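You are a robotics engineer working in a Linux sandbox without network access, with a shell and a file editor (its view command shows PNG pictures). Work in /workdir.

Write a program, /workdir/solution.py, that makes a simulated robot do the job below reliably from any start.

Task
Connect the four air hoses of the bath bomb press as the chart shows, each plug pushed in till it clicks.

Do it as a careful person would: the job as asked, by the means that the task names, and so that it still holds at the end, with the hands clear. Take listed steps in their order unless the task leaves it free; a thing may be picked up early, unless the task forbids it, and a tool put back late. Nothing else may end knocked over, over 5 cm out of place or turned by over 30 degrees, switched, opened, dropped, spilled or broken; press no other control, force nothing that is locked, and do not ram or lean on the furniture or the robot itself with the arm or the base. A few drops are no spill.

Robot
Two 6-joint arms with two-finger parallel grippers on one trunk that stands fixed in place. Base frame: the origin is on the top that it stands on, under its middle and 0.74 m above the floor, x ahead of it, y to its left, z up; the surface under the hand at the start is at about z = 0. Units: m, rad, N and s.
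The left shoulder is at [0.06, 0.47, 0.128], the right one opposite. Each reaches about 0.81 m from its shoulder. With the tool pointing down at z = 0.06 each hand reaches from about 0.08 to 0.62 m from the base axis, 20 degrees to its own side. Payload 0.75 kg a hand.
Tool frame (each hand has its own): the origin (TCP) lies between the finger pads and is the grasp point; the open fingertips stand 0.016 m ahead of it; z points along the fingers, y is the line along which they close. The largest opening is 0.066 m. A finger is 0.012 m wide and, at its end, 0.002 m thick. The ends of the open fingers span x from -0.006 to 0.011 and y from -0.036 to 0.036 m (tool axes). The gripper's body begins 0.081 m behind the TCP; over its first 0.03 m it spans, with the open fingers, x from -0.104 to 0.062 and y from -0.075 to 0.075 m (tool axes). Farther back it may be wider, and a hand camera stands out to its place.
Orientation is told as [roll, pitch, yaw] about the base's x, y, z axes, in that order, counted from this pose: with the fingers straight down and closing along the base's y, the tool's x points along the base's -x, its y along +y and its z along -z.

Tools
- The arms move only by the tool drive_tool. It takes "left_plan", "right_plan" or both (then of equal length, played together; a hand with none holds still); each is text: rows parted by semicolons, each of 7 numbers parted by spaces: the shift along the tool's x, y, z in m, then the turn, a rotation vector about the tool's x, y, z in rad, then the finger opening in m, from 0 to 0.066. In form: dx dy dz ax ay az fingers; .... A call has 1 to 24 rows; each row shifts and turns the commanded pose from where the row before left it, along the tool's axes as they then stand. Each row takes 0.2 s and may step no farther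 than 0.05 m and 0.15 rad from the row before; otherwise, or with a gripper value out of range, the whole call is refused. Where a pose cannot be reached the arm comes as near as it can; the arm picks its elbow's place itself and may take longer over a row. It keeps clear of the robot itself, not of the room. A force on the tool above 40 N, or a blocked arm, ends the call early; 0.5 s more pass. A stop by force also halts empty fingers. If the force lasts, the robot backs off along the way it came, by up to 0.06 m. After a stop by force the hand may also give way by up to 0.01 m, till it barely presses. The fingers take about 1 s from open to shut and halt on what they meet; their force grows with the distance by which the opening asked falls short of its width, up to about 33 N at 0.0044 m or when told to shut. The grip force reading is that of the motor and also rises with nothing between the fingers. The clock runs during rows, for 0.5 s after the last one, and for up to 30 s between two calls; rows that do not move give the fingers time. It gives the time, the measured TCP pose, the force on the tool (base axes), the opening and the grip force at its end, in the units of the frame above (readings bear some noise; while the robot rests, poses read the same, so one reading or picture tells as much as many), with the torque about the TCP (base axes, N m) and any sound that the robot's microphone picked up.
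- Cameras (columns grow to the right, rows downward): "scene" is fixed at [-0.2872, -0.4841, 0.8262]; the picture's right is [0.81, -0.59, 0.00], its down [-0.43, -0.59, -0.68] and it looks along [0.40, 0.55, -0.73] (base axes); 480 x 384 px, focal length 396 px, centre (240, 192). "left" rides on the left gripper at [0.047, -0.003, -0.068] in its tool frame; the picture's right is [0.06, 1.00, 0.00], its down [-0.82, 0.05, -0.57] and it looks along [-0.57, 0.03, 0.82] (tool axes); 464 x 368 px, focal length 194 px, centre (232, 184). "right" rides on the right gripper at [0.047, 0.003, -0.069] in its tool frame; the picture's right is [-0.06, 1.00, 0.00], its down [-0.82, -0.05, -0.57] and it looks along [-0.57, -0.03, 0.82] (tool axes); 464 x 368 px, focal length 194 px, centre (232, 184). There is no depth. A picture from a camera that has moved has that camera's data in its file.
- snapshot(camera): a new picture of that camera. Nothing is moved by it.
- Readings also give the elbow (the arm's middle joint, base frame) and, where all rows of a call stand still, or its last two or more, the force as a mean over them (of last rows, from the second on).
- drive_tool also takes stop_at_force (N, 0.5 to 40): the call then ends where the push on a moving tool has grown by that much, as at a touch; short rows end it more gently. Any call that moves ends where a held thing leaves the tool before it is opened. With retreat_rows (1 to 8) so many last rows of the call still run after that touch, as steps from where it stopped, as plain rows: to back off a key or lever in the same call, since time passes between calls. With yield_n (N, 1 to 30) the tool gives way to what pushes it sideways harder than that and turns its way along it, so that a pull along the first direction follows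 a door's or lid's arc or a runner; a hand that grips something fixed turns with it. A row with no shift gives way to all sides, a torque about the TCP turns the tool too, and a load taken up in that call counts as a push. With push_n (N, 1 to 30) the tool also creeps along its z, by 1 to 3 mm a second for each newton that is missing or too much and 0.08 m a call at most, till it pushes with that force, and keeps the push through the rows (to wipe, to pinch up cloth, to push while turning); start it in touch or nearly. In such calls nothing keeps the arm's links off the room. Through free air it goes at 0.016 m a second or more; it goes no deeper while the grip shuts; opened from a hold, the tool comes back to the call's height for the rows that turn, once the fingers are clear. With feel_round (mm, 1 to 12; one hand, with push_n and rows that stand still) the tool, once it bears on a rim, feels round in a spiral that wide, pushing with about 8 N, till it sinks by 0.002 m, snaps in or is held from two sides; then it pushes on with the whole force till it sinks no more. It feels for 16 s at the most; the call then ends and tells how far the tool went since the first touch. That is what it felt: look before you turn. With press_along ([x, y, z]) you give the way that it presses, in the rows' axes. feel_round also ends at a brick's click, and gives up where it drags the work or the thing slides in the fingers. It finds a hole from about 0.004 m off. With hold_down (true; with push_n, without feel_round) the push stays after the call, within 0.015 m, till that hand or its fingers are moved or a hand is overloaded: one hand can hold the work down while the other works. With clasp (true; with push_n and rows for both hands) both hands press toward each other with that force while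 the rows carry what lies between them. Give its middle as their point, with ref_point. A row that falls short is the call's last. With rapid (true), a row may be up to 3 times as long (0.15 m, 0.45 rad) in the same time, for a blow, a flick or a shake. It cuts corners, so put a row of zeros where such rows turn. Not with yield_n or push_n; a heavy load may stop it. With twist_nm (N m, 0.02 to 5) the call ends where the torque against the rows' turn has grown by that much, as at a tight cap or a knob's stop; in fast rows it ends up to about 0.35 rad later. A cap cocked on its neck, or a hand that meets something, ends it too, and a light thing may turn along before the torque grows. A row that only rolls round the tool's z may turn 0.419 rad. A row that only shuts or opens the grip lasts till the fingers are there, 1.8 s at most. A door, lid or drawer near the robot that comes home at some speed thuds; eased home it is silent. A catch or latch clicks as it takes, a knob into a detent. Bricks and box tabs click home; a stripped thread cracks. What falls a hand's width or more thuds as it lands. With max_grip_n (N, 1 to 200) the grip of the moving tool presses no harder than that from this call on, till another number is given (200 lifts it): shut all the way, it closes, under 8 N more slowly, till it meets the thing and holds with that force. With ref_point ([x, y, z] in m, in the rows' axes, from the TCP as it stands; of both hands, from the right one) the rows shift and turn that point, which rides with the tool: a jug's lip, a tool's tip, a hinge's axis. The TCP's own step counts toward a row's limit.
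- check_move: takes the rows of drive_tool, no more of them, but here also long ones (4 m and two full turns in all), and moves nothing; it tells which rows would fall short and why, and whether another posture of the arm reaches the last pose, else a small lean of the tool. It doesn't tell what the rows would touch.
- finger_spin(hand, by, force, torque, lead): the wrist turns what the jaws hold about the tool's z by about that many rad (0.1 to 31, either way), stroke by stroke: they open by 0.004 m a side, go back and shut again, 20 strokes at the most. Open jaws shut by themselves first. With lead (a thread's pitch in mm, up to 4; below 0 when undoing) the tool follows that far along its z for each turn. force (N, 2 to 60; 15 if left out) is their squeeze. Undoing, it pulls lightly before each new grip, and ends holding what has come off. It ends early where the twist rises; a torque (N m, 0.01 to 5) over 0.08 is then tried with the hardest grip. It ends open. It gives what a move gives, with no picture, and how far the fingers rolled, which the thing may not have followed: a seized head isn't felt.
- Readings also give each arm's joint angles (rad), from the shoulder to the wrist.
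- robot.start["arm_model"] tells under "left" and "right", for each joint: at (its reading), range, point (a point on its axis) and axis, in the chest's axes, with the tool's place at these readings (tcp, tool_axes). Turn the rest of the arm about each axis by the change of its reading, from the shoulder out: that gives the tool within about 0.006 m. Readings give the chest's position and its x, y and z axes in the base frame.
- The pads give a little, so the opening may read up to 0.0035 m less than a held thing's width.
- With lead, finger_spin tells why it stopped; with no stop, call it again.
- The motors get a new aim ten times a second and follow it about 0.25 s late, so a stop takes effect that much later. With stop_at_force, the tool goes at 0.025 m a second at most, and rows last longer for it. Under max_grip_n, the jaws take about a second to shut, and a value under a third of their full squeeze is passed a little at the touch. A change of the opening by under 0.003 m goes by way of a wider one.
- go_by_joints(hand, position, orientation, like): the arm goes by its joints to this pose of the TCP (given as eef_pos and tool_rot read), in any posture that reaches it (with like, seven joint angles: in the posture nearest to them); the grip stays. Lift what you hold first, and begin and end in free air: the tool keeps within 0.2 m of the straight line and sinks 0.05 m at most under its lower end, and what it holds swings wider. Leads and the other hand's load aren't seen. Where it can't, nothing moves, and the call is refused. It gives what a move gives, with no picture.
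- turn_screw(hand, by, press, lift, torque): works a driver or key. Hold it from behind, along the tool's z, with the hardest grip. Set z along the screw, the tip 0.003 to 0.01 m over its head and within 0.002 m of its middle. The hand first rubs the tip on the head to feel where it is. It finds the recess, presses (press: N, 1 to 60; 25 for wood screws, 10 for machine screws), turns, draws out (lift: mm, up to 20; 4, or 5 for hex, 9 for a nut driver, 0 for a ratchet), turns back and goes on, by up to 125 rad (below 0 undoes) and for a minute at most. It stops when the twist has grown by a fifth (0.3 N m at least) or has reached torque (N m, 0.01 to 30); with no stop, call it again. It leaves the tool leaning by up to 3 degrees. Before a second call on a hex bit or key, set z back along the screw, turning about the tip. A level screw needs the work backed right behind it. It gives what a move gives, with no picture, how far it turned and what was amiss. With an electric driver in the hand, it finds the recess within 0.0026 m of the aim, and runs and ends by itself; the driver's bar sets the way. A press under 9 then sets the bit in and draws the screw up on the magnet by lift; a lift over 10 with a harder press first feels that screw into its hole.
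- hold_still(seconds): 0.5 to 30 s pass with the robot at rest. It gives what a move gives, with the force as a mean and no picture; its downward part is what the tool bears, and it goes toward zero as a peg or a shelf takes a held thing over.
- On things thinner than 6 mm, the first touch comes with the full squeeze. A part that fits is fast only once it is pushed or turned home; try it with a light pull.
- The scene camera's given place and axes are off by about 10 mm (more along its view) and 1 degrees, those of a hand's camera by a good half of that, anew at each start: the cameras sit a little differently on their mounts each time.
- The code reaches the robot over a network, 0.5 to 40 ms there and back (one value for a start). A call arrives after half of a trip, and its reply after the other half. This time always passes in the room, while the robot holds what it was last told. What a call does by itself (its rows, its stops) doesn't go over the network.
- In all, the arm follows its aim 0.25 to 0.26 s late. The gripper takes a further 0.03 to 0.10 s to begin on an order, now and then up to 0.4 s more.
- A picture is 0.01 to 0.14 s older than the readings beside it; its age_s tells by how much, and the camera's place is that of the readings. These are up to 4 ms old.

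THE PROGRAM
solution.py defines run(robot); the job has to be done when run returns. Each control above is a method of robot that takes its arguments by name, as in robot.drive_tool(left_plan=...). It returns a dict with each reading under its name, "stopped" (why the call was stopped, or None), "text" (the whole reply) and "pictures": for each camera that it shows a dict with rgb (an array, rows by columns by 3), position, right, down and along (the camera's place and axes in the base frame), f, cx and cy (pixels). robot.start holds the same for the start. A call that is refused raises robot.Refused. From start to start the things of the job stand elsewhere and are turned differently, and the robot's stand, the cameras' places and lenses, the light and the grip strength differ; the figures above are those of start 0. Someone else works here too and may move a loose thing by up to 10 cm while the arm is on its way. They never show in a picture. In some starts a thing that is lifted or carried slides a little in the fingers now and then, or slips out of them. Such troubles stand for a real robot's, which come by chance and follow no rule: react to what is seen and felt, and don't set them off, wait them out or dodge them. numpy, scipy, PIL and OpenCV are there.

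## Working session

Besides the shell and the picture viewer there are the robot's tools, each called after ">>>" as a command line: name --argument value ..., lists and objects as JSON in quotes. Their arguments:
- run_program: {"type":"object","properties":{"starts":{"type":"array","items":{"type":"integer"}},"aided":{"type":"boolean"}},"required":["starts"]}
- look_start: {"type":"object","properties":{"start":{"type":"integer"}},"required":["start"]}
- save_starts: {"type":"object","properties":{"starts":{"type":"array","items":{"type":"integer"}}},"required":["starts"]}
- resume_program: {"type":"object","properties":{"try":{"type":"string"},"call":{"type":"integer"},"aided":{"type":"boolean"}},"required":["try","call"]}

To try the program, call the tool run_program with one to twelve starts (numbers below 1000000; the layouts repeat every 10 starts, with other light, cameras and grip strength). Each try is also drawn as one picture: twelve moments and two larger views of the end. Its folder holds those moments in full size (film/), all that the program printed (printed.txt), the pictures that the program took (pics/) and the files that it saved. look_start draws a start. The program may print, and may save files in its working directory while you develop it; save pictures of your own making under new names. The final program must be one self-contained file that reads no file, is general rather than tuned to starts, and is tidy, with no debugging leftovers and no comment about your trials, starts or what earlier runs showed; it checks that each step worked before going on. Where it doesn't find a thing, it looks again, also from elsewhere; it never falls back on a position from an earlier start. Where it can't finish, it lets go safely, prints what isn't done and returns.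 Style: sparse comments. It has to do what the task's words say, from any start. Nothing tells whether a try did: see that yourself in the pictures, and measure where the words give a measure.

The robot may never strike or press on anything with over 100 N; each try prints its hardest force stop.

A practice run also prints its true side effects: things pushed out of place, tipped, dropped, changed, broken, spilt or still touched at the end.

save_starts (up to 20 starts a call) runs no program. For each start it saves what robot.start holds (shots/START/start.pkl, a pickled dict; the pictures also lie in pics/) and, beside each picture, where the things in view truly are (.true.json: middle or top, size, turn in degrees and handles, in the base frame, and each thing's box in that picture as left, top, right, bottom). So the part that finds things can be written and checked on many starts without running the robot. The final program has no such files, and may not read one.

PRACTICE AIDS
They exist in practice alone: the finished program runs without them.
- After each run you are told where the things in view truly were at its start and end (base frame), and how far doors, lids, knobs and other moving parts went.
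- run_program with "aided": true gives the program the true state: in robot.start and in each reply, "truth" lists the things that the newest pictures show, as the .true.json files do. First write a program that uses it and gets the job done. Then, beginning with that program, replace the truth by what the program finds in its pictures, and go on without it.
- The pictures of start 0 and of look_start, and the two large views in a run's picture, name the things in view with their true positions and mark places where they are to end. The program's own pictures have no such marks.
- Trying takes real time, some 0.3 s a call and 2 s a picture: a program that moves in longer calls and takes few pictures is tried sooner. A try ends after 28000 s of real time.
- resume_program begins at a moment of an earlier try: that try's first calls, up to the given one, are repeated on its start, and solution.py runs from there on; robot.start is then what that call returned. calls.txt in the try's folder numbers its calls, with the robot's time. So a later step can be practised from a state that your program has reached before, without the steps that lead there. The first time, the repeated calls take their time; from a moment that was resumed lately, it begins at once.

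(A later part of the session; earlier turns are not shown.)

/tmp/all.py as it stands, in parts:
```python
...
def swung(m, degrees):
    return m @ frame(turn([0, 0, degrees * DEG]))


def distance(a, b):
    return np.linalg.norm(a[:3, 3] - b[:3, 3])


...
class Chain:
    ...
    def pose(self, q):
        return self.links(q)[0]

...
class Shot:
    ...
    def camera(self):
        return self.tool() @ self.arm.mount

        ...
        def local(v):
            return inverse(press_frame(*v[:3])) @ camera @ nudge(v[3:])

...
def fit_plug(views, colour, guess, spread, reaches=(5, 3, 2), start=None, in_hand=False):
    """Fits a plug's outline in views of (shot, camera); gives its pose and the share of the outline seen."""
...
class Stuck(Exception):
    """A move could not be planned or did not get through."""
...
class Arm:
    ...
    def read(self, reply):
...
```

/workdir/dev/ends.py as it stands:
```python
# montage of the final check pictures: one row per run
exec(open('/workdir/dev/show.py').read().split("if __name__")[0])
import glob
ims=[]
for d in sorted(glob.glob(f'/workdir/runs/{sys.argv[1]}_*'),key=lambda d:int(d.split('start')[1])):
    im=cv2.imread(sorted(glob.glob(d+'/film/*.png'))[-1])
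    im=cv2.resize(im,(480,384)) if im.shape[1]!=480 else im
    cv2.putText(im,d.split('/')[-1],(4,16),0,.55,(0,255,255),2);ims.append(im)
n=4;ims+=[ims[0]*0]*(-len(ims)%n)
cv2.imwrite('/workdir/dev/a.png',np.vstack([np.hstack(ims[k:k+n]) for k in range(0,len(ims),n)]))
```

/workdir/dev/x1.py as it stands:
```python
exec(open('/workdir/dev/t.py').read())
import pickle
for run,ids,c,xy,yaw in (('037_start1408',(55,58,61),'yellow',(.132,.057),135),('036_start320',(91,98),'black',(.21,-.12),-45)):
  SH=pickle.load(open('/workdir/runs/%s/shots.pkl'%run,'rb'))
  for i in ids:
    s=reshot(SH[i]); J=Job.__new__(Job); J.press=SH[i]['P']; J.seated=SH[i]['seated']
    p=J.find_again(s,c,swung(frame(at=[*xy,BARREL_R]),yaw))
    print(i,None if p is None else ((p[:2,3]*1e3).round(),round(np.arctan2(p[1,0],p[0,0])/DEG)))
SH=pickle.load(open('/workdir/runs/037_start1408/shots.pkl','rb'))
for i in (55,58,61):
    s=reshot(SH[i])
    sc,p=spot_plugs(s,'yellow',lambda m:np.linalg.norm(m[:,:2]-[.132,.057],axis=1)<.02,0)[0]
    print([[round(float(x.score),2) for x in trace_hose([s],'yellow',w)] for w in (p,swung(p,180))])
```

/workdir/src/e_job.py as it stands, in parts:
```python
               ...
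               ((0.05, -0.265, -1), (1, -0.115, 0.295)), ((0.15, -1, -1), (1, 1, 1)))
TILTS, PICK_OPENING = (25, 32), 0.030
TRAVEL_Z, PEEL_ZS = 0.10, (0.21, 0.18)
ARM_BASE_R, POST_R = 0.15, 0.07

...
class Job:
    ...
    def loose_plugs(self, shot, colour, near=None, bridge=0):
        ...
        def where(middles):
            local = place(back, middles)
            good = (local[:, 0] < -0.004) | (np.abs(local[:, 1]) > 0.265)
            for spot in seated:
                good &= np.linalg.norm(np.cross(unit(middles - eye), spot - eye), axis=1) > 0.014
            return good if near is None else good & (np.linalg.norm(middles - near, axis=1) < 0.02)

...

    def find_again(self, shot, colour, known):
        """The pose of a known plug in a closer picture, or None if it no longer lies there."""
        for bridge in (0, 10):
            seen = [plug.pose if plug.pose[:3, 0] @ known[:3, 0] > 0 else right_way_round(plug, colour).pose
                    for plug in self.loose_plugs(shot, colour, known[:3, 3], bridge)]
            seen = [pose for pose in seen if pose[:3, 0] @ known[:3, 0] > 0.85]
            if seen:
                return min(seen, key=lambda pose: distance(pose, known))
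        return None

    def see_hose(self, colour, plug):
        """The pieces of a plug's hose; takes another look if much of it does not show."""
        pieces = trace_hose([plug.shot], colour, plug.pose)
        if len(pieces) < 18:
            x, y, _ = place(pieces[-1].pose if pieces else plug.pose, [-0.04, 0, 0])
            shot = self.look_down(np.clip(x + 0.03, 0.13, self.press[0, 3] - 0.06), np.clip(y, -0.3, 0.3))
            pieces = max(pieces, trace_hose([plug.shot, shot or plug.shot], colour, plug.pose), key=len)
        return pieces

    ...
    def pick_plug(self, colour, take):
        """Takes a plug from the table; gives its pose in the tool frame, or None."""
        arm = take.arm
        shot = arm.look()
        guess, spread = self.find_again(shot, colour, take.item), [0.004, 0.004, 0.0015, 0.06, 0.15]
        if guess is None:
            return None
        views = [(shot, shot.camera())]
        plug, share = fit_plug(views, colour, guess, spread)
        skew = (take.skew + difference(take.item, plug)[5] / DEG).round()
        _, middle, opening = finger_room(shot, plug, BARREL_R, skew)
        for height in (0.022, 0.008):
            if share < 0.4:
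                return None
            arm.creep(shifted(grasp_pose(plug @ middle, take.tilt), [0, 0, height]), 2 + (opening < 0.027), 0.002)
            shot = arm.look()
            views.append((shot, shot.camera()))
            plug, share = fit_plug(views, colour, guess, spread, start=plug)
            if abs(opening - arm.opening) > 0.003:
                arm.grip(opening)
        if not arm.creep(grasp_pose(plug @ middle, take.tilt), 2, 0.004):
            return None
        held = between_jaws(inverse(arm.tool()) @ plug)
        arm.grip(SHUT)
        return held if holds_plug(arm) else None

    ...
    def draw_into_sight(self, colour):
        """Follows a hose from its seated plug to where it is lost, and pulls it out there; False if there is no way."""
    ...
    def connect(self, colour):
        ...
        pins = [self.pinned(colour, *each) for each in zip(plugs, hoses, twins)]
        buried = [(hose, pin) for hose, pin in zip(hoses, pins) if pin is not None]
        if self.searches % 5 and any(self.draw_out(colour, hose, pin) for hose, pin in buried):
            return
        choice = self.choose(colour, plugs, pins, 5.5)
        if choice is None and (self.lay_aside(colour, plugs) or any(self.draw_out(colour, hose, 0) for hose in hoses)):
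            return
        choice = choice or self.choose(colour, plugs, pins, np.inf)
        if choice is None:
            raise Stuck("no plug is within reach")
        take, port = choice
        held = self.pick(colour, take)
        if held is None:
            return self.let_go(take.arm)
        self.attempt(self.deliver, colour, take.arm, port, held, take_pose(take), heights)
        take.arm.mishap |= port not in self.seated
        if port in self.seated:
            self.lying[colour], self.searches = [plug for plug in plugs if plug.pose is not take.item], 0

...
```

```bash
cd /workdir && python3 - <<'E'
p='/workdir/src/e_job.py'
s=open(p).read()
a=s.index('    def find_again('); b=s.index('    def see_hose(')
s=s[:a]+'''    def find_again(self, shot, colour, known):
        """The pose of a known plug in a closer picture, or None if it no longer lies there."""
        def share(pose):
            return fit_plug([(shot, shot.camera())], colour, pose, LYING_SPREAD)[1]

        for bridge in (0, 10):
            seen = [plug.pose for plug in self.loose_plugs(shot, colour, known[:3, 3], bridge)]
            seen += [swung(pose, 180) for pose in seen
                     if pose[:3, 0] @ known[:3, 0] < -0.85 and share(swung(pose, 180)) > share(pose)]
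            seen = [pose for pose in seen if pose[:3, 0] @ known[:3, 0] > 0.85]
            if seen:
                return min(seen, key=lambda pose: distance(pose, known))
        return None

'''+s[b:]
s=s.replace("guess, spread = self.find_again(shot, colour, take.item), [0.004, 0.004, 0.0015, 0.06, 0.15]","guess = self.find_again(shot, colour, take.item)")
s=s.replace("fit_plug(views, colour, guess, spread","fit_plug(views, colour, guess, LYING_SPREAD")
s=s.replace("TILTS, PICK_OPENING = (25, 32), 0.030\n","TILTS, PICK_OPENING = (25, 32), 0.030\nLYING_SPREAD = (0.004, 0.004, 0.0015, 0.06, 0.15)\n")
open(p,'w').write(s)
E
bash dev/mk.sh; grep -n "spread" src/e_job.py; python3 dev/x1.py | head -5;  python3 dev/pickshots.py 036_start320:857:870 036_start320:1755:1800
```

```text
55 (array([129.,  57.]), 135)
58 (array([128.,  57.]), 135)
61 (array([129.,  57.]), 135)
91 (array([ 214., -123.]), -52)
98 (array([ 213., -124.]), -45)
10
```

View /workdir/dev/a.png

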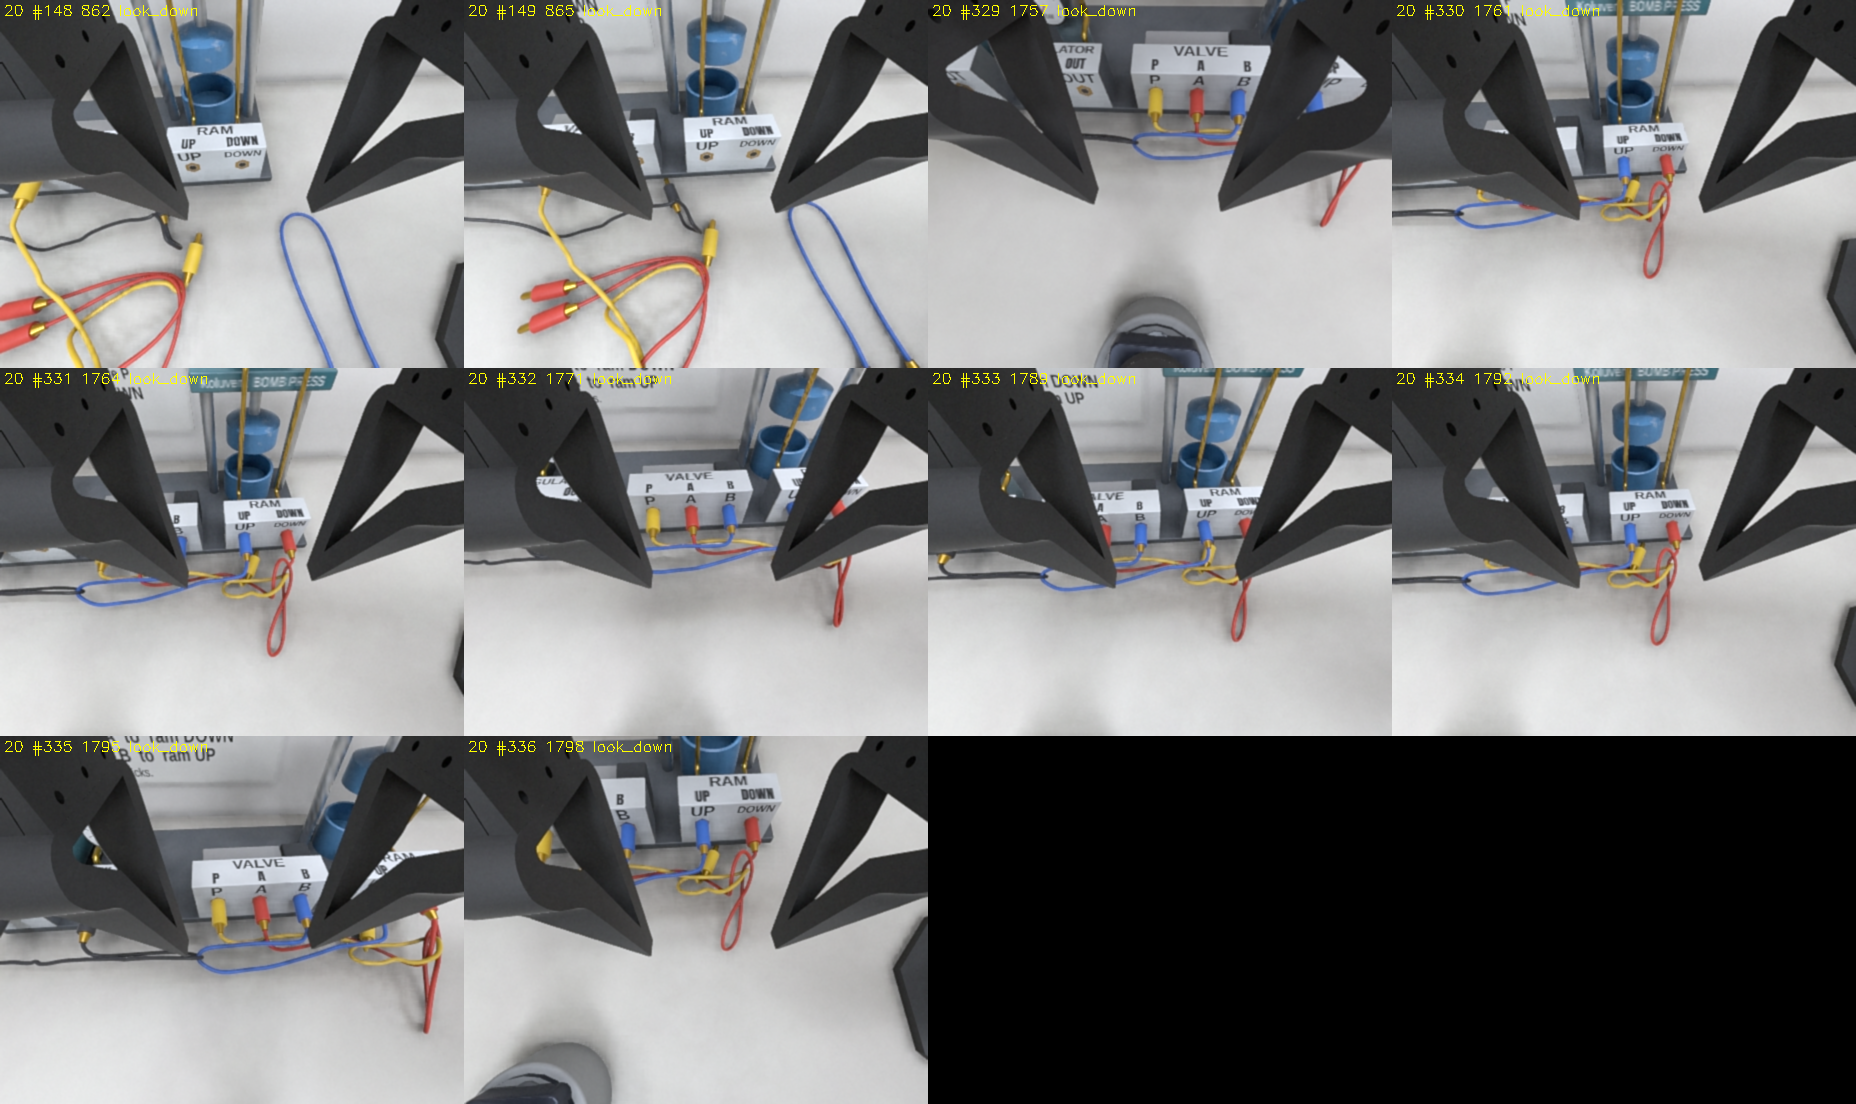

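```bash
cd /workdir && python3 - <<'E'
p='/workdir/src/e_job.py'
s=open(p).read()
old='''        if choice is None:
            raise Stuck("no plug is within reach")
'''
new='''        if choice is None:
            if self.draw_into_sight(colour):
                return
            raise Stuck("no plug is within reach")
'''
assert old in s
s=s.replace(old,new)
old="good = (local[:, 0] < -0.004) | (np.abs(local[:, 1]) > 0.265)"
assert old in s
s=s.replace(old,"good = local[:, 0] < np.where(np.abs(local[:, 1]) > 0.265, 0.09, -0.004)")
open(p,'w').write(s)
E
bash dev/mk.sh; rm -rf src_v8; cp -r src src_v8
```

```text
(no output)
```

>>> run_program --starts '[2010,2116,2223,2338,2449,2551,2662,2774,2885,2997]'

```text
start 2010: the program ran to its end; ended at 849 s after 764 calls; force stops 0; side effects: none; picture: runs/038_start2010/film.png
truly, at the start (base frame, m): black air hose middle [0.102, -0.077, 0.005]; black hose plug middle [0.078, 0.042, 0.007], turned 1.0 degrees; black hose plug middle [0.119, 0.042, 0.007], turned 0.0 degrees; yellow air hose middle [0.154, -0.113, 0.004]; yellow hose plug middle [0.157, 0.005, 0.007], turned -8.0 degrees; yellow hose plug middle [0.196, -0.002, 0.007], turned -8.0 degrees; red air hose middle [0.119, -0.015, 0.004]; red hose plug middle [0.11, 0.134, 0.007], turned -2.0 degrees; red hose plug middle [0.15, 0.132, 0.007], turned -2.0 degrees; blue air hose middle [0.155, -0.278, 0.003]; blue hose plug middle [0.055, -0.313, 0.008], turned 102.0 degrees; blue hose plug middle [0.049, -0.272, 0.007], turned 98.0 degrees; bath bomb press middle [0.355, 0.013, 0.144], turned -89.0 degrees; kitchen roll middle [0.384, 0.44, 0.115], turned 110.0 degrees
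truly, at the end (base frame, m): black air hose middle [0.216, 0.186, 0.021]; black hose plug middle [0.25, 0.236, 0.045], turned -89.0 degrees; black hose plug middle [0.252, 0.147, 0.045], turned -89.0 degrees; yellow air hose middle [0.147, 0.035, 0.019]; yellow hose plug middle [0.253, 0.096, 0.045], turned -88.0 degrees; yellow hose plug middle [0.255, 0.017, 0.045], turned -89.0 degrees; red air hose middle [0.203, -0.143, 0.029]; red hose plug middle [0.256, -0.029, 0.045], turned 92.0 degrees; red hose plug middle [0.259, -0.208, 0.045], turned 91.0 degrees; blue air hose middle [0.182, -0.134, 0.021]; blue hose plug middle [0.256, -0.073, 0.045], turned -90.0 degrees; blue hose plug middle [0.257, -0.153, 0.045], turned -91.0 degrees; kitchen roll middle [0.384, 0.44, 0.115], turned 110.0 degrees; box lid middle [0.394, 0.59, 0.057], turned -95.0 degrees; gift box middle [0.394, 0.59, 0.029], turned -95.0 degrees; box lid middle [0.284, 0.72, 0.057], turned -86.0 degrees
seated 8 cpu 41

start 2116: the program ran to its end; ended at 667 s after 558 calls; force stops 0; side effects: none; picture: runs/038_start2116/film.png
truly, at the start (base frame, m): black air hose middle [0.139, 0.051, 0.005]; black hose plug middle [0.155, 0.169, 0.007], turned -15.0 degrees; black hose plug middle [0.193, 0.159, 0.007], turned -15.0 degrees; yellow air hose middle [0.175, -0.038, 0.006]; yellow hose plug middle [0.204, 0.076, 0.007], turned -22.0 degrees; yellow hose plug middle [0.241, 0.061, 0.007], turned -22.0 degrees; red air hose middle [0.134, 0.01, 0.004]; red hose plug middle [0.063, 0.142, 0.007], turned 22.0 degrees; red hose plug middle [0.101, 0.156, 0.007], turned 21.0 degrees; blue air hose middle [0.197, -0.298, 0.003]; blue hose plug middle [0.091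, -0.296, 0.007], turned 80.0 degrees; blue hose plug middle [0.1, -0.254, 0.007], turned 78.0 degrees; kitchen roll middle [0.434, 0.49, 0.115], turned 110.0 degrees; box lid middle [0.444, 0.64, 0.057], turned -95.0 degrees; gift box middle [0.444, 0.64, 0.029], turned -95.0 degrees; bath bomb press middle [0.411, 0.084, 0.144], turned -93.0 degrees
truly, at the end (base frame, m): black air hose middle [0.228, 0.223, 0.021]; black hose plug middle [0.318, 0.225, 0.045], turned -91.0 degrees; yellow air hose middle [0.224, 0.088, 0.02]; yellow hose plug middle [0.315, 0.175, 0.045], turned -92.0 degrees; yellow hose plug middle [0.31, 0.095, 0.045], turned -93.0 degrees; red air hose middle [0.213, -0.041, 0.018]; red hose plug middle [0.297, -0.13, 0.045], turned 88.0 degrees; red hose plug middle [0.309, 0.05, 0.045], turned -94.0 degrees; blue air hose middle [0.205, -0.041, 0.024]; blue hose plug middle [0.306, 0.005, 0.045], turned -93.0 degrees; blue hose plug middle [0.301, -0.075, 0.045], turned -94.0 degrees; kitchen roll middle [0.434, 0.49, 0.115], turned 110.0 degrees; bath bomb press middle [0.411, 0.084, 0.144], turned -93.0 degrees; box lid middle [0.444, 0.64, 0.057], turned -95.0 degrees
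seated 8 cpu 34

start 2223: the program ran to its end; ended at 719 s after 600 calls; force stops 0; side effects: none; picture: runs/038_start2223/film.png
truly, at the start (base frame, m): black air hose middle [0.207, 0.107, 0.003]; black hose plug middle [0.162, 0.221, 0.007], turned 11.0 degrees; black hose plug middle [0.202, 0.226, 0.007], turned 12.0 degrees; yellow air hose middle [0.222, -0.08, 0.007]; yellow hose plug middle [0.177, 0.033, 0.008], turned 20.0 degrees; yellow hose plug middle [0.219, 0.034, 0.009], turned 1.0 degrees; red air hose middle [0.159, 0.028, 0.003]; red hose plug middle [0.072, 0.148, 0.007], turned 32.0 degrees; red hose plug middle [0.106, 0.169, 0.007], turned 32.0 degrees; blue air hose middle [0.183, -0.297, 0.003]; blue hose plug middle [0.082, -0.266, 0.007], turned 64.0 degrees; blue hose plug middle [0.102, -0.228, 0.007], turned 63.0 degrees; bath bomb press middle [0.379, 0.07, 0.144], turned -86.0 degrees; kitchen roll middle [0.434, 0.49, 0.115], turned 110.0 degrees; box lid middle [0.444, 0.64, 0.057], turned -95.0 degrees; gift box middle [0.444, 0.64, 0.029], turned -95.0 degrees
truly, at the end (base frame, m): black air hose middle [0.174, 0.19, 0.017]; black hose plug middle [0.263, 0.286, 0.045], turned -85.0 degrees; black hose plug middle [0.27, 0.197, 0.045], turned -84.0 degrees; yellow air hose middle [0.241, 0.159, 0.046]; yellow hose plug middle [0.273, 0.147, 0.045], turned -86.0 degrees; yellow hose plug middle [0.279, 0.067, 0.045], turned -86.0 degrees; red air hose middle [0.164, -0.064, 0.015]; red hose plug middle [0.283, 0.022, 0.045], turned -86.0 degrees; red hose plug middle [0.295, -0.157, 0.045], turned -83.0 degrees; blue air hose middle [0.196, -0.088, 0.022]; blue hose plug middle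 [0.286, -0.023, 0.045], turned -84.0 degrees; blue hose plug middle [0.292, -0.102, 0.045], turned -86.0 degrees; kitchen roll middle [0.434, 0.49, 0.115], turned 110.0 degrees; bath bomb press middle [0.379, 0.07, 0.144], turned -86.0 degrees; box lid middle [0.444, 0.64, 0.057], turned -95.0 degrees; gift box middle [0.444, 0.64, 0.029], turned -95.0 degrees
seated 8 cpu 34

start 2338: the program ran to its end; ended at 902 s after 755 calls; force stops 0; side effects: none; picture: runs/038_start2338/film.png
truly, at the start (base frame, m): black air hose middle [0.132, 0.041, 0.003]; black hose plug middle [0.144, 0.161, 0.007], turned 5.0 degrees; yellow air hose middle [0.168, 0.09, 0.007]; yellow hose plug middle [0.197, 0.206, 0.007], turned -26.0 degrees; yellow hose plug middle [0.233, 0.188, 0.007], turned -26.0 degrees; red air hose middle [0.082, -0.092, 0.003]; red hose plug middle [0.099, 0.057, 0.007], turned 1.0 degrees; blue air hose middle [0.156, -0.276, 0.003]; blue hose plug middle [0.055, -0.257, 0.007], turned 73.0 degrees; blue hose plug middle [0.057, -0.241, 0.007], turned 78.0 degrees; bath bomb press middle [0.38, 0.046, 0.144], turned -92.0 degrees; kitchen roll middle [0.434, 0.49, 0.115], turned 110.0 degrees
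truly, at the end (base frame, m): black air hose middle [0.214, 0.182, 0.016]; black hose plug middle [0.287, 0.273, 0.045], turned 89.0 degrees; black hose plug middle [0.284, 0.183, 0.045], turned -92.0 degrees; yellow air hose middle [0.171, 0.088, 0.02]; yellow hose plug middle [0.283, 0.133, 0.045], turned -91.0 degrees; yellow hose plug middle [0.28, 0.054, 0.045], turned -91.0 degrees; red air hose middle [0.145, -0.065, 0.016]; red hose plug middle [0.279, 0.009, 0.045], turned 89.0 degrees; red hose plug middle [0.273, -0.171, 0.045], turned 80.0 degrees; blue air hose middle [0.179, -0.088, 0.022]; blue hose plug middle [0.278, -0.037, 0.045], turned -91.0 degrees; blue hose plug middle [0.275, -0.116, 0.045], turned -92.0 degrees; kitchen roll middle [0.434, 0.49, 0.115], turned 110.0 degrees; bath bomb press middle [0.38, 0.046, 0.144], turned -92.0 degrees; box lid middle [0.444, 0.64, 0.057], turned -95.0 degrees; gift box middle [0.444, 0.64, 0.029], turned -95.0 degrees
seated 8 cpu 40

start 2449: the program ran to its end; ended at 787 s after 691 calls; force stops 0; side effects: none; picture: runs/038_start2449/film.png
truly, at the start (base frame, m): black air hose middle [0.213, 0.048, 0.005]; black hose plug middle [0.163, 0.157, 0.007], turned 15.0 degrees; black hose plug middle [0.201, 0.167, 0.007], turned 15.0 degrees; yellow air hose middle [0.214, -0.094, 0.003]; yellow hose plug middle [0.187, 0.021, 0.007], turned 5.0 degrees; yellow hose plug middle [0.227, 0.024, 0.007], turned 4.0 degrees; red air hose middle [0.064, -0.074, 0.003]; red hose plug middle [0.064, 0.074, 0.007], turned -5.0 degrees; red hose plug middle [0.104, 0.071, 0.007], turned -5.0 degrees; blue air hose middle [0.208, -0.285, 0.003]; blue hose plug middle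 [0.102, -0.284, 0.007], turned 81.0 degrees; blue hose plug middle [0.11, -0.242, 0.007], turned 79.0 degrees; bath bomb press middle [0.371, 0.067, 0.144], turned -92.0 degrees; kitchen roll middle [0.434, 0.49, 0.115], turned 110.0 degrees; box lid middle [0.444, 0.64, 0.057], turned -95.0 degrees; gift box middle [0.444, 0.64, 0.029], turned -95.0 degrees
truly, at the end (base frame, m): black air hose middle [0.174, 0.226, 0.019]; yellow air hose middle [0.162, 0.105, 0.022]; yellow hose plug middle [0.275, 0.156, 0.045], turned -92.0 degrees; yellow hose plug middle [0.271, 0.076, 0.045], turned -92.0 degrees; red air hose middle [0.146, -0.029, 0.016]; red hose plug middle [0.268, 0.031, 0.045], turned 88.0 degrees; red hose plug middle [0.261, -0.148, 0.045], turned -92.0 degrees; blue air hose middle [0.167, -0.058, 0.024]; blue hose plug middle [0.268, -0.013, 0.045], turned -93.0 degrees; blue hose plug middle [0.265, -0.093, 0.045], turned -93.0 degrees; kitchen roll middle [0.434, 0.49, 0.115], turned 110.0 degrees; bath bomb press middle [0.371, 0.067, 0.144], turned -92.0 degrees; box lid middle [0.444, 0.64, 0.057], turned -95.0 degrees; gift box middle [0.444, 0.64, 0.029], turned -95.0 degrees
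seated 8 cpu 37

start 2551: the program ran to its end; ended at 558 s after 493 calls; force stops 0; side effects: none; picture: runs/038_start2551/film.png
truly, at the start (base frame, m): black air hose middle [0.225, 0.006, 0.003]; black hose plug middle [0.183, 0.12, 0.007], turned 10.0 degrees; black hose plug middle [0.225, 0.125, 0.007], turned 9.0 degrees; yellow air hose middle [0.17, -0.077, 0.003]; yellow hose plug middle [0.151, 0.043, 0.007], turned 1.0 degrees; yellow hose plug middle [0.171, 0.035, 0.007], turned 13.0 degrees; red air hose middle [0.104, -0.198, 0.005]; red hose plug middle [0.062, -0.056, 0.007], turned 11.0 degrees; red hose plug middle [0.102, -0.049, 0.007], turned 11.0 degrees; blue air hose middle [0.163, -0.266, 0.014]; blue hose plug middle [0.066, -0.299, 0.007], turned 91.0 degrees; blue hose plug middle [0.066, -0.26, 0.008], turned 88.0 degrees; bath bomb press middle [0.398, 0.017, 0.144], turned -90.0 degrees; kitchen roll middle [0.434, 0.44, 0.115], turned 110.0 degrees
truly, at the end (base frame, m): black air hose middle [0.192, 0.169, 0.019]; black hose plug middle [0.298, 0.242, 0.045], turned -90.0 degrees; black hose plug middle [0.298, 0.152, 0.045], turned -90.0 degrees; yellow air hose middle [0.189, 0.04, 0.021]; yellow hose plug middle [0.297, 0.102, 0.045], turned -89.0 degrees; yellow hose plug middle [0.298, 0.022, 0.045], turned -90.0 degrees; red air hose middle [0.166, -0.125, 0.014]; red hose plug middle [0.298, -0.023, 0.045], turned -83.0 degrees; red hose plug middle [0.299, -0.203, 0.045], turned -88.0 degrees; blue air hose middle [0.209, -0.108, 0.021]; blue hose plug middle [0.298, -0.068, 0.045], turned 89.0 degrees; blue hose plug middle [0.299, -0.148, 0.045], turned 90.0 degrees; kitchen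 roll middle [0.434, 0.44, 0.115], turned 110.0 degrees; box lid middle [0.444, 0.59, 0.057], turned -95.0 degrees; gift box middle [0.444, 0.59, 0.029], turned -95.0 degrees
seated 8 cpu 29

start 2662: the program ran to its end; ended at 703 s after 624 calls; force stops 0; side effects: none; picture: runs/038_start2662/film.png
truly, at the start (base frame, m): black air hose middle [0.211, -0.057, 0.003]; black hose plug middle [0.145, 0.042, 0.007], turned 26.0 degrees; black hose plug middle [0.181, 0.06, 0.007], turned 26.0 degrees; yellow air hose middle [0.192, -0.133, 0.005]; yellow hose plug middle [0.199, -0.016, 0.007], turned -8.0 degrees; yellow hose plug middle [0.241, -0.023, 0.007], turned -8.0 degrees; red air hose middle [0.035, -0.191, 0.003]; red hose plug middle [0.071, -0.046, 0.007], turned -19.0 degrees; red hose plug middle [0.108, -0.06, 0.007], turned -19.0 degrees; blue air hose middle [0.195, -0.323, 0.003]; blue hose plug middle [0.094, -0.354, 0.007], turned 99.0 degrees; blue hose plug middle [0.089, -0.312, 0.007], turned 97.0 degrees; bath bomb press middle [0.38, 0.011, 0.144], turned -88.0 degrees; kitchen roll middle [0.434, 0.39, 0.115], turned 110.0 degrees
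truly, at the end (base frame, m): black air hose middle [0.184, 0.142, 0.016]; black hose plug middle [0.272, 0.233, 0.045], turned -87.0 degrees; black hose plug middle [0.275, 0.143, 0.045], turned -73.0 degrees; yellow air hose middle [0.167, 0.039, 0.022]; yellow hose plug middle [0.278, 0.093, 0.045], turned -88.0 degrees; yellow hose plug middle [0.281, 0.013, 0.045], turned -88.0 degrees; red air hose middle [0.146, -0.13, 0.015]; red hose plug middle [0.282, -0.032, 0.045], turned -89.0 degrees; red hose plug middle [0.287, -0.212, 0.045], turned -88.0 degrees; blue air hose middle [0.209, -0.126, 0.025]; blue hose plug middle [0.283, -0.077, 0.046], turned -98.0 degrees; blue hose plug middle [0.287, -0.157, 0.045], turned -88.0 degrees; kitchen roll middle [0.434, 0.39, 0.115], turned 110.0 degrees; box lid middle [0.444, 0.54, 0.057], turned -95.0 degrees; gift box middle [0.444, 0.54, 0.029], turned -95.0 degrees; box lid middle [0.334, 0.67, 0.057], turned -86.0 degrees
seated 8 cpu 35

start 2774: the program ran to its end; ended at 656 s after 587 calls; force stops 0; side effects: none; picture: runs/038_start2774/film.png
truly, at the start (base frame, m): black air hose middle [0.165, -0.017, 0.003]; black hose plug middle [0.176, 0.103, 0.007], turned -13.0 degrees; black hose plug middle [0.215, 0.093, 0.007], turned -13.0 degrees; yellow air hose middle [0.203, -0.132, 0.003]; yellow hose plug middle [0.201, -0.015, 0.008], turned 1.0 degrees; yellow hose plug middle [0.238, -0.019, 0.007], turned -7.0 degrees; red air hose middle [0.085, -0.204, 0.003]; red hose plug middle [0.064, -0.056, 0.007], turned 1.0 degrees; red hose plug middle [0.104, -0.055, 0.007], turned 1.0 degrees; blue air hose middle [0.184, -0.337, 0.004]; blue hose plug middle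 [0.079, -0.356, 0.007], turned 90.0 degrees; blue hose plug middle [0.081, -0.307, 0.008], turned 85.0 degrees; bath bomb press middle [0.407, -0.022, 0.144], turned -94.0 degrees; kitchen roll middle [0.434, 0.39, 0.115], turned 110.0 degrees
truly, at the end (base frame, m): black air hose middle [0.207, 0.153, 0.02]; black hose plug middle [0.322, 0.209, 0.045], turned -93.0 degrees; black hose plug middle [0.316, 0.119, 0.045], turned -94.0 degrees; yellow air hose middle [0.2, 0.013, 0.021]; yellow hose plug middle [0.312, 0.069, 0.045], turned -93.0 degrees; yellow hose plug middle [0.305, -0.011, 0.045], turned -93.0 degrees; red air hose middle [0.164, -0.155, 0.015]; red hose plug middle [0.305, -0.056, 0.045], turned -94.0 degrees; red hose plug middle [0.293, -0.235, 0.045], turned -94.0 degrees; blue air hose middle [0.201, -0.138, 0.025]; blue hose plug middle [0.302, -0.101, 0.045], turned -93.0 degrees; blue hose plug middle [0.297, -0.18, 0.045], turned -94.0 degrees; kitchen roll middle [0.434, 0.39, 0.115], turned 110.0 degrees; box lid middle [0.444, 0.54, 0.057], turned -95.0 degrees; gift box middle [0.444, 0.54, 0.029], turned -95.0 degrees; box lid middle [0.334, 0.67, 0.057], turned -86.0 degrees
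seated 8 cpu 32

start 2885: the program ran to its end; ended at 1173 s after 967 calls; force stops 0; side effects: none; picture: runs/038_start2885/film.png
truly, at the start (base frame, m): black air hose middle [0.11, 0.0, 0.003]; black hose plug middle [0.152, 0.114, 0.007], turned -29.0 degrees; black hose plug middle [0.186, 0.094, 0.007], turned -29.0 degrees; yellow air hose middle [0.242, -0.235, 0.004]; yellow hose plug middle [0.207, -0.122, 0.007], turned 9.0 degrees; yellow hose plug middle [0.247, -0.116, 0.007], turned 9.0 degrees; red air hose middle [0.061, -0.227, 0.003]; red hose plug middle [0.059, -0.079, 0.011], turned 0.0 degrees; red hose plug middle [0.102, -0.082, 0.008], turned -7.0 degrees; blue air hose middle [0.189, -0.301, 0.004]; blue hose plug middle [0.093, -0.349, 0.007], turned 108.0 degrees; blue hose plug middle [0.088, -0.318, 0.007], turned 115.0 degrees; bath bomb press middle [0.387, -0.033, 0.144], turned -89.0 degrees; kitchen roll middle [0.434, 0.39, 0.115], turned 110.0 degrees
truly, at the end (base frame, m): black air hose middle [0.172, 0.131, 0.017]; black hose plug middle [0.281, 0.189, 0.045], turned -88.0 degrees; black hose plug middle [0.284, 0.1, 0.045], turned -83.0 degrees; yellow air hose middle [0.223, -0.058, 0.021]; yellow hose plug middle [0.285, 0.049, 0.045], turned -87.0 degrees; yellow hose plug middle [0.287, -0.03, 0.045], turned -87.0 degrees; red air hose middle [0.17, -0.183, 0.012]; red hose plug middle [0.288, -0.075, 0.045], turned -86.0 degrees; red hose plug middle [0.293, -0.256, 0.045], turned -86.0 degrees; blue air hose middle [0.241, -0.198, 0.033]; blue hose plug middle [0.29, -0.12, 0.045], turned 91.0 degrees; blue hose plug middle [0.29, -0.2, 0.045], turned -91.0 degrees; kitchen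 roll middle [0.434, 0.39, 0.115], turned 110.0 degrees; box lid middle [0.444, 0.54, 0.057], turned -95.0 degrees; gift box middle [0.444, 0.54, 0.029], turned -95.0 degrees; bath bomb press middle [0.387, -0.033, 0.144], turned -89.0 degrees
seated 8 cpu 49

start 2997: the program ran to its end; ended at 646 s after 545 calls; force stops 0; side effects: none; picture: runs/038_start2997/film.png
truly, at the start (base frame, m): black air hose middle [0.141, 0.065, 0.003]; black hose plug middle [0.129, 0.185, 0.007], turned -3.0 degrees; black hose plug middle [0.169, 0.183, 0.007], turned -3.0 degrees; yellow air hose middle [0.275, -0.07, 0.003]; yellow hose plug middle [0.2, 0.021, 0.007], turned 31.0 degrees; yellow hose plug middle [0.235, 0.041, 0.007], turned 30.0 degrees; red air hose middle [0.078, -0.059, 0.003]; red hose plug middle [0.071, 0.089, 0.007], turned -2.0 degrees; red hose plug middle [0.11, 0.087, 0.007], turned -2.0 degrees; blue air hose middle [0.168, -0.274, 0.003]; blue hose plug middle [0.062, -0.273, 0.007], turned 81.0 degrees; blue hose plug middle [0.071, -0.231, 0.007], turned 79.0 degrees; kitchen roll middle [0.434, 0.49, 0.115], turned 110.0 degrees; bath bomb press middle [0.412, 0.104, 0.144], turned -87.0 degrees
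truly, at the end (base frame, m): black air hose middle [0.193, 0.251, 0.02]; black hose plug middle [0.305, 0.233, 0.045], turned -87.0 degrees; yellow air hose middle [0.209, 0.109, 0.022]; yellow hose plug middle [0.308, 0.183, 0.045], turned -86.0 degrees; yellow hose plug middle [0.312, 0.103, 0.045], turned -87.0 degrees; red air hose middle [0.182, -0.046, 0.016]; red hose plug middle [0.315, 0.058, 0.045], turned -88.0 degrees; red hose plug middle [0.326, -0.121, 0.045], turned -86.0 degrees; blue air hose middle [0.223, -0.043, 0.022]; blue hose plug middle [0.318, 0.013, 0.045], turned -87.0 degrees; blue hose plug middle [0.322, -0.066, 0.045], turned -87.0 degrees; kitchen roll middle [0.434, 0.49, 0.115], turned 110.0 degrees; bath bomb press middle [0.412, 0.104, 0.144], turned -87.0 degrees; box lid middle [0.444, 0.64, 0.057], turned -95.0 degrees; gift box middle [0.444, 0.64, 0.029], turned -95.0 degrees
seated 8 cpu 32
```

```bash
cd /workdir && grep -E "PRINT|HEARD.*(pop|thud)|STOPPED|pick None|insert False|pushed False" runs/038_*/log.txt | grep -v -E "clicked|All four" | cut -c1-170; echo; grep -h HAUL runs/038_*/log.txt | awk '{m=0;for(i=4;i<=NF;i++) if($i>m)m=$i; print m}' | sort -n | uniq -c; python3 dev/ends.py 038
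```

```text
runs/038_start2010/log.txt:467 pick None 0.0112 [-0.8  2.4  5.3]
runs/038_start2885/log.txt:687 pick None 0.0079 [-1.2 -6.2 13.6]
runs/038_start2885/log.txt:746 PRINT blue stuck: a hose came taut
runs/038_start2997/log.txt:361 STOPPED stopped in row 2 (right hand): the arm was blocked; the commanded pose is now the measured one

      1 4
      1 13
```

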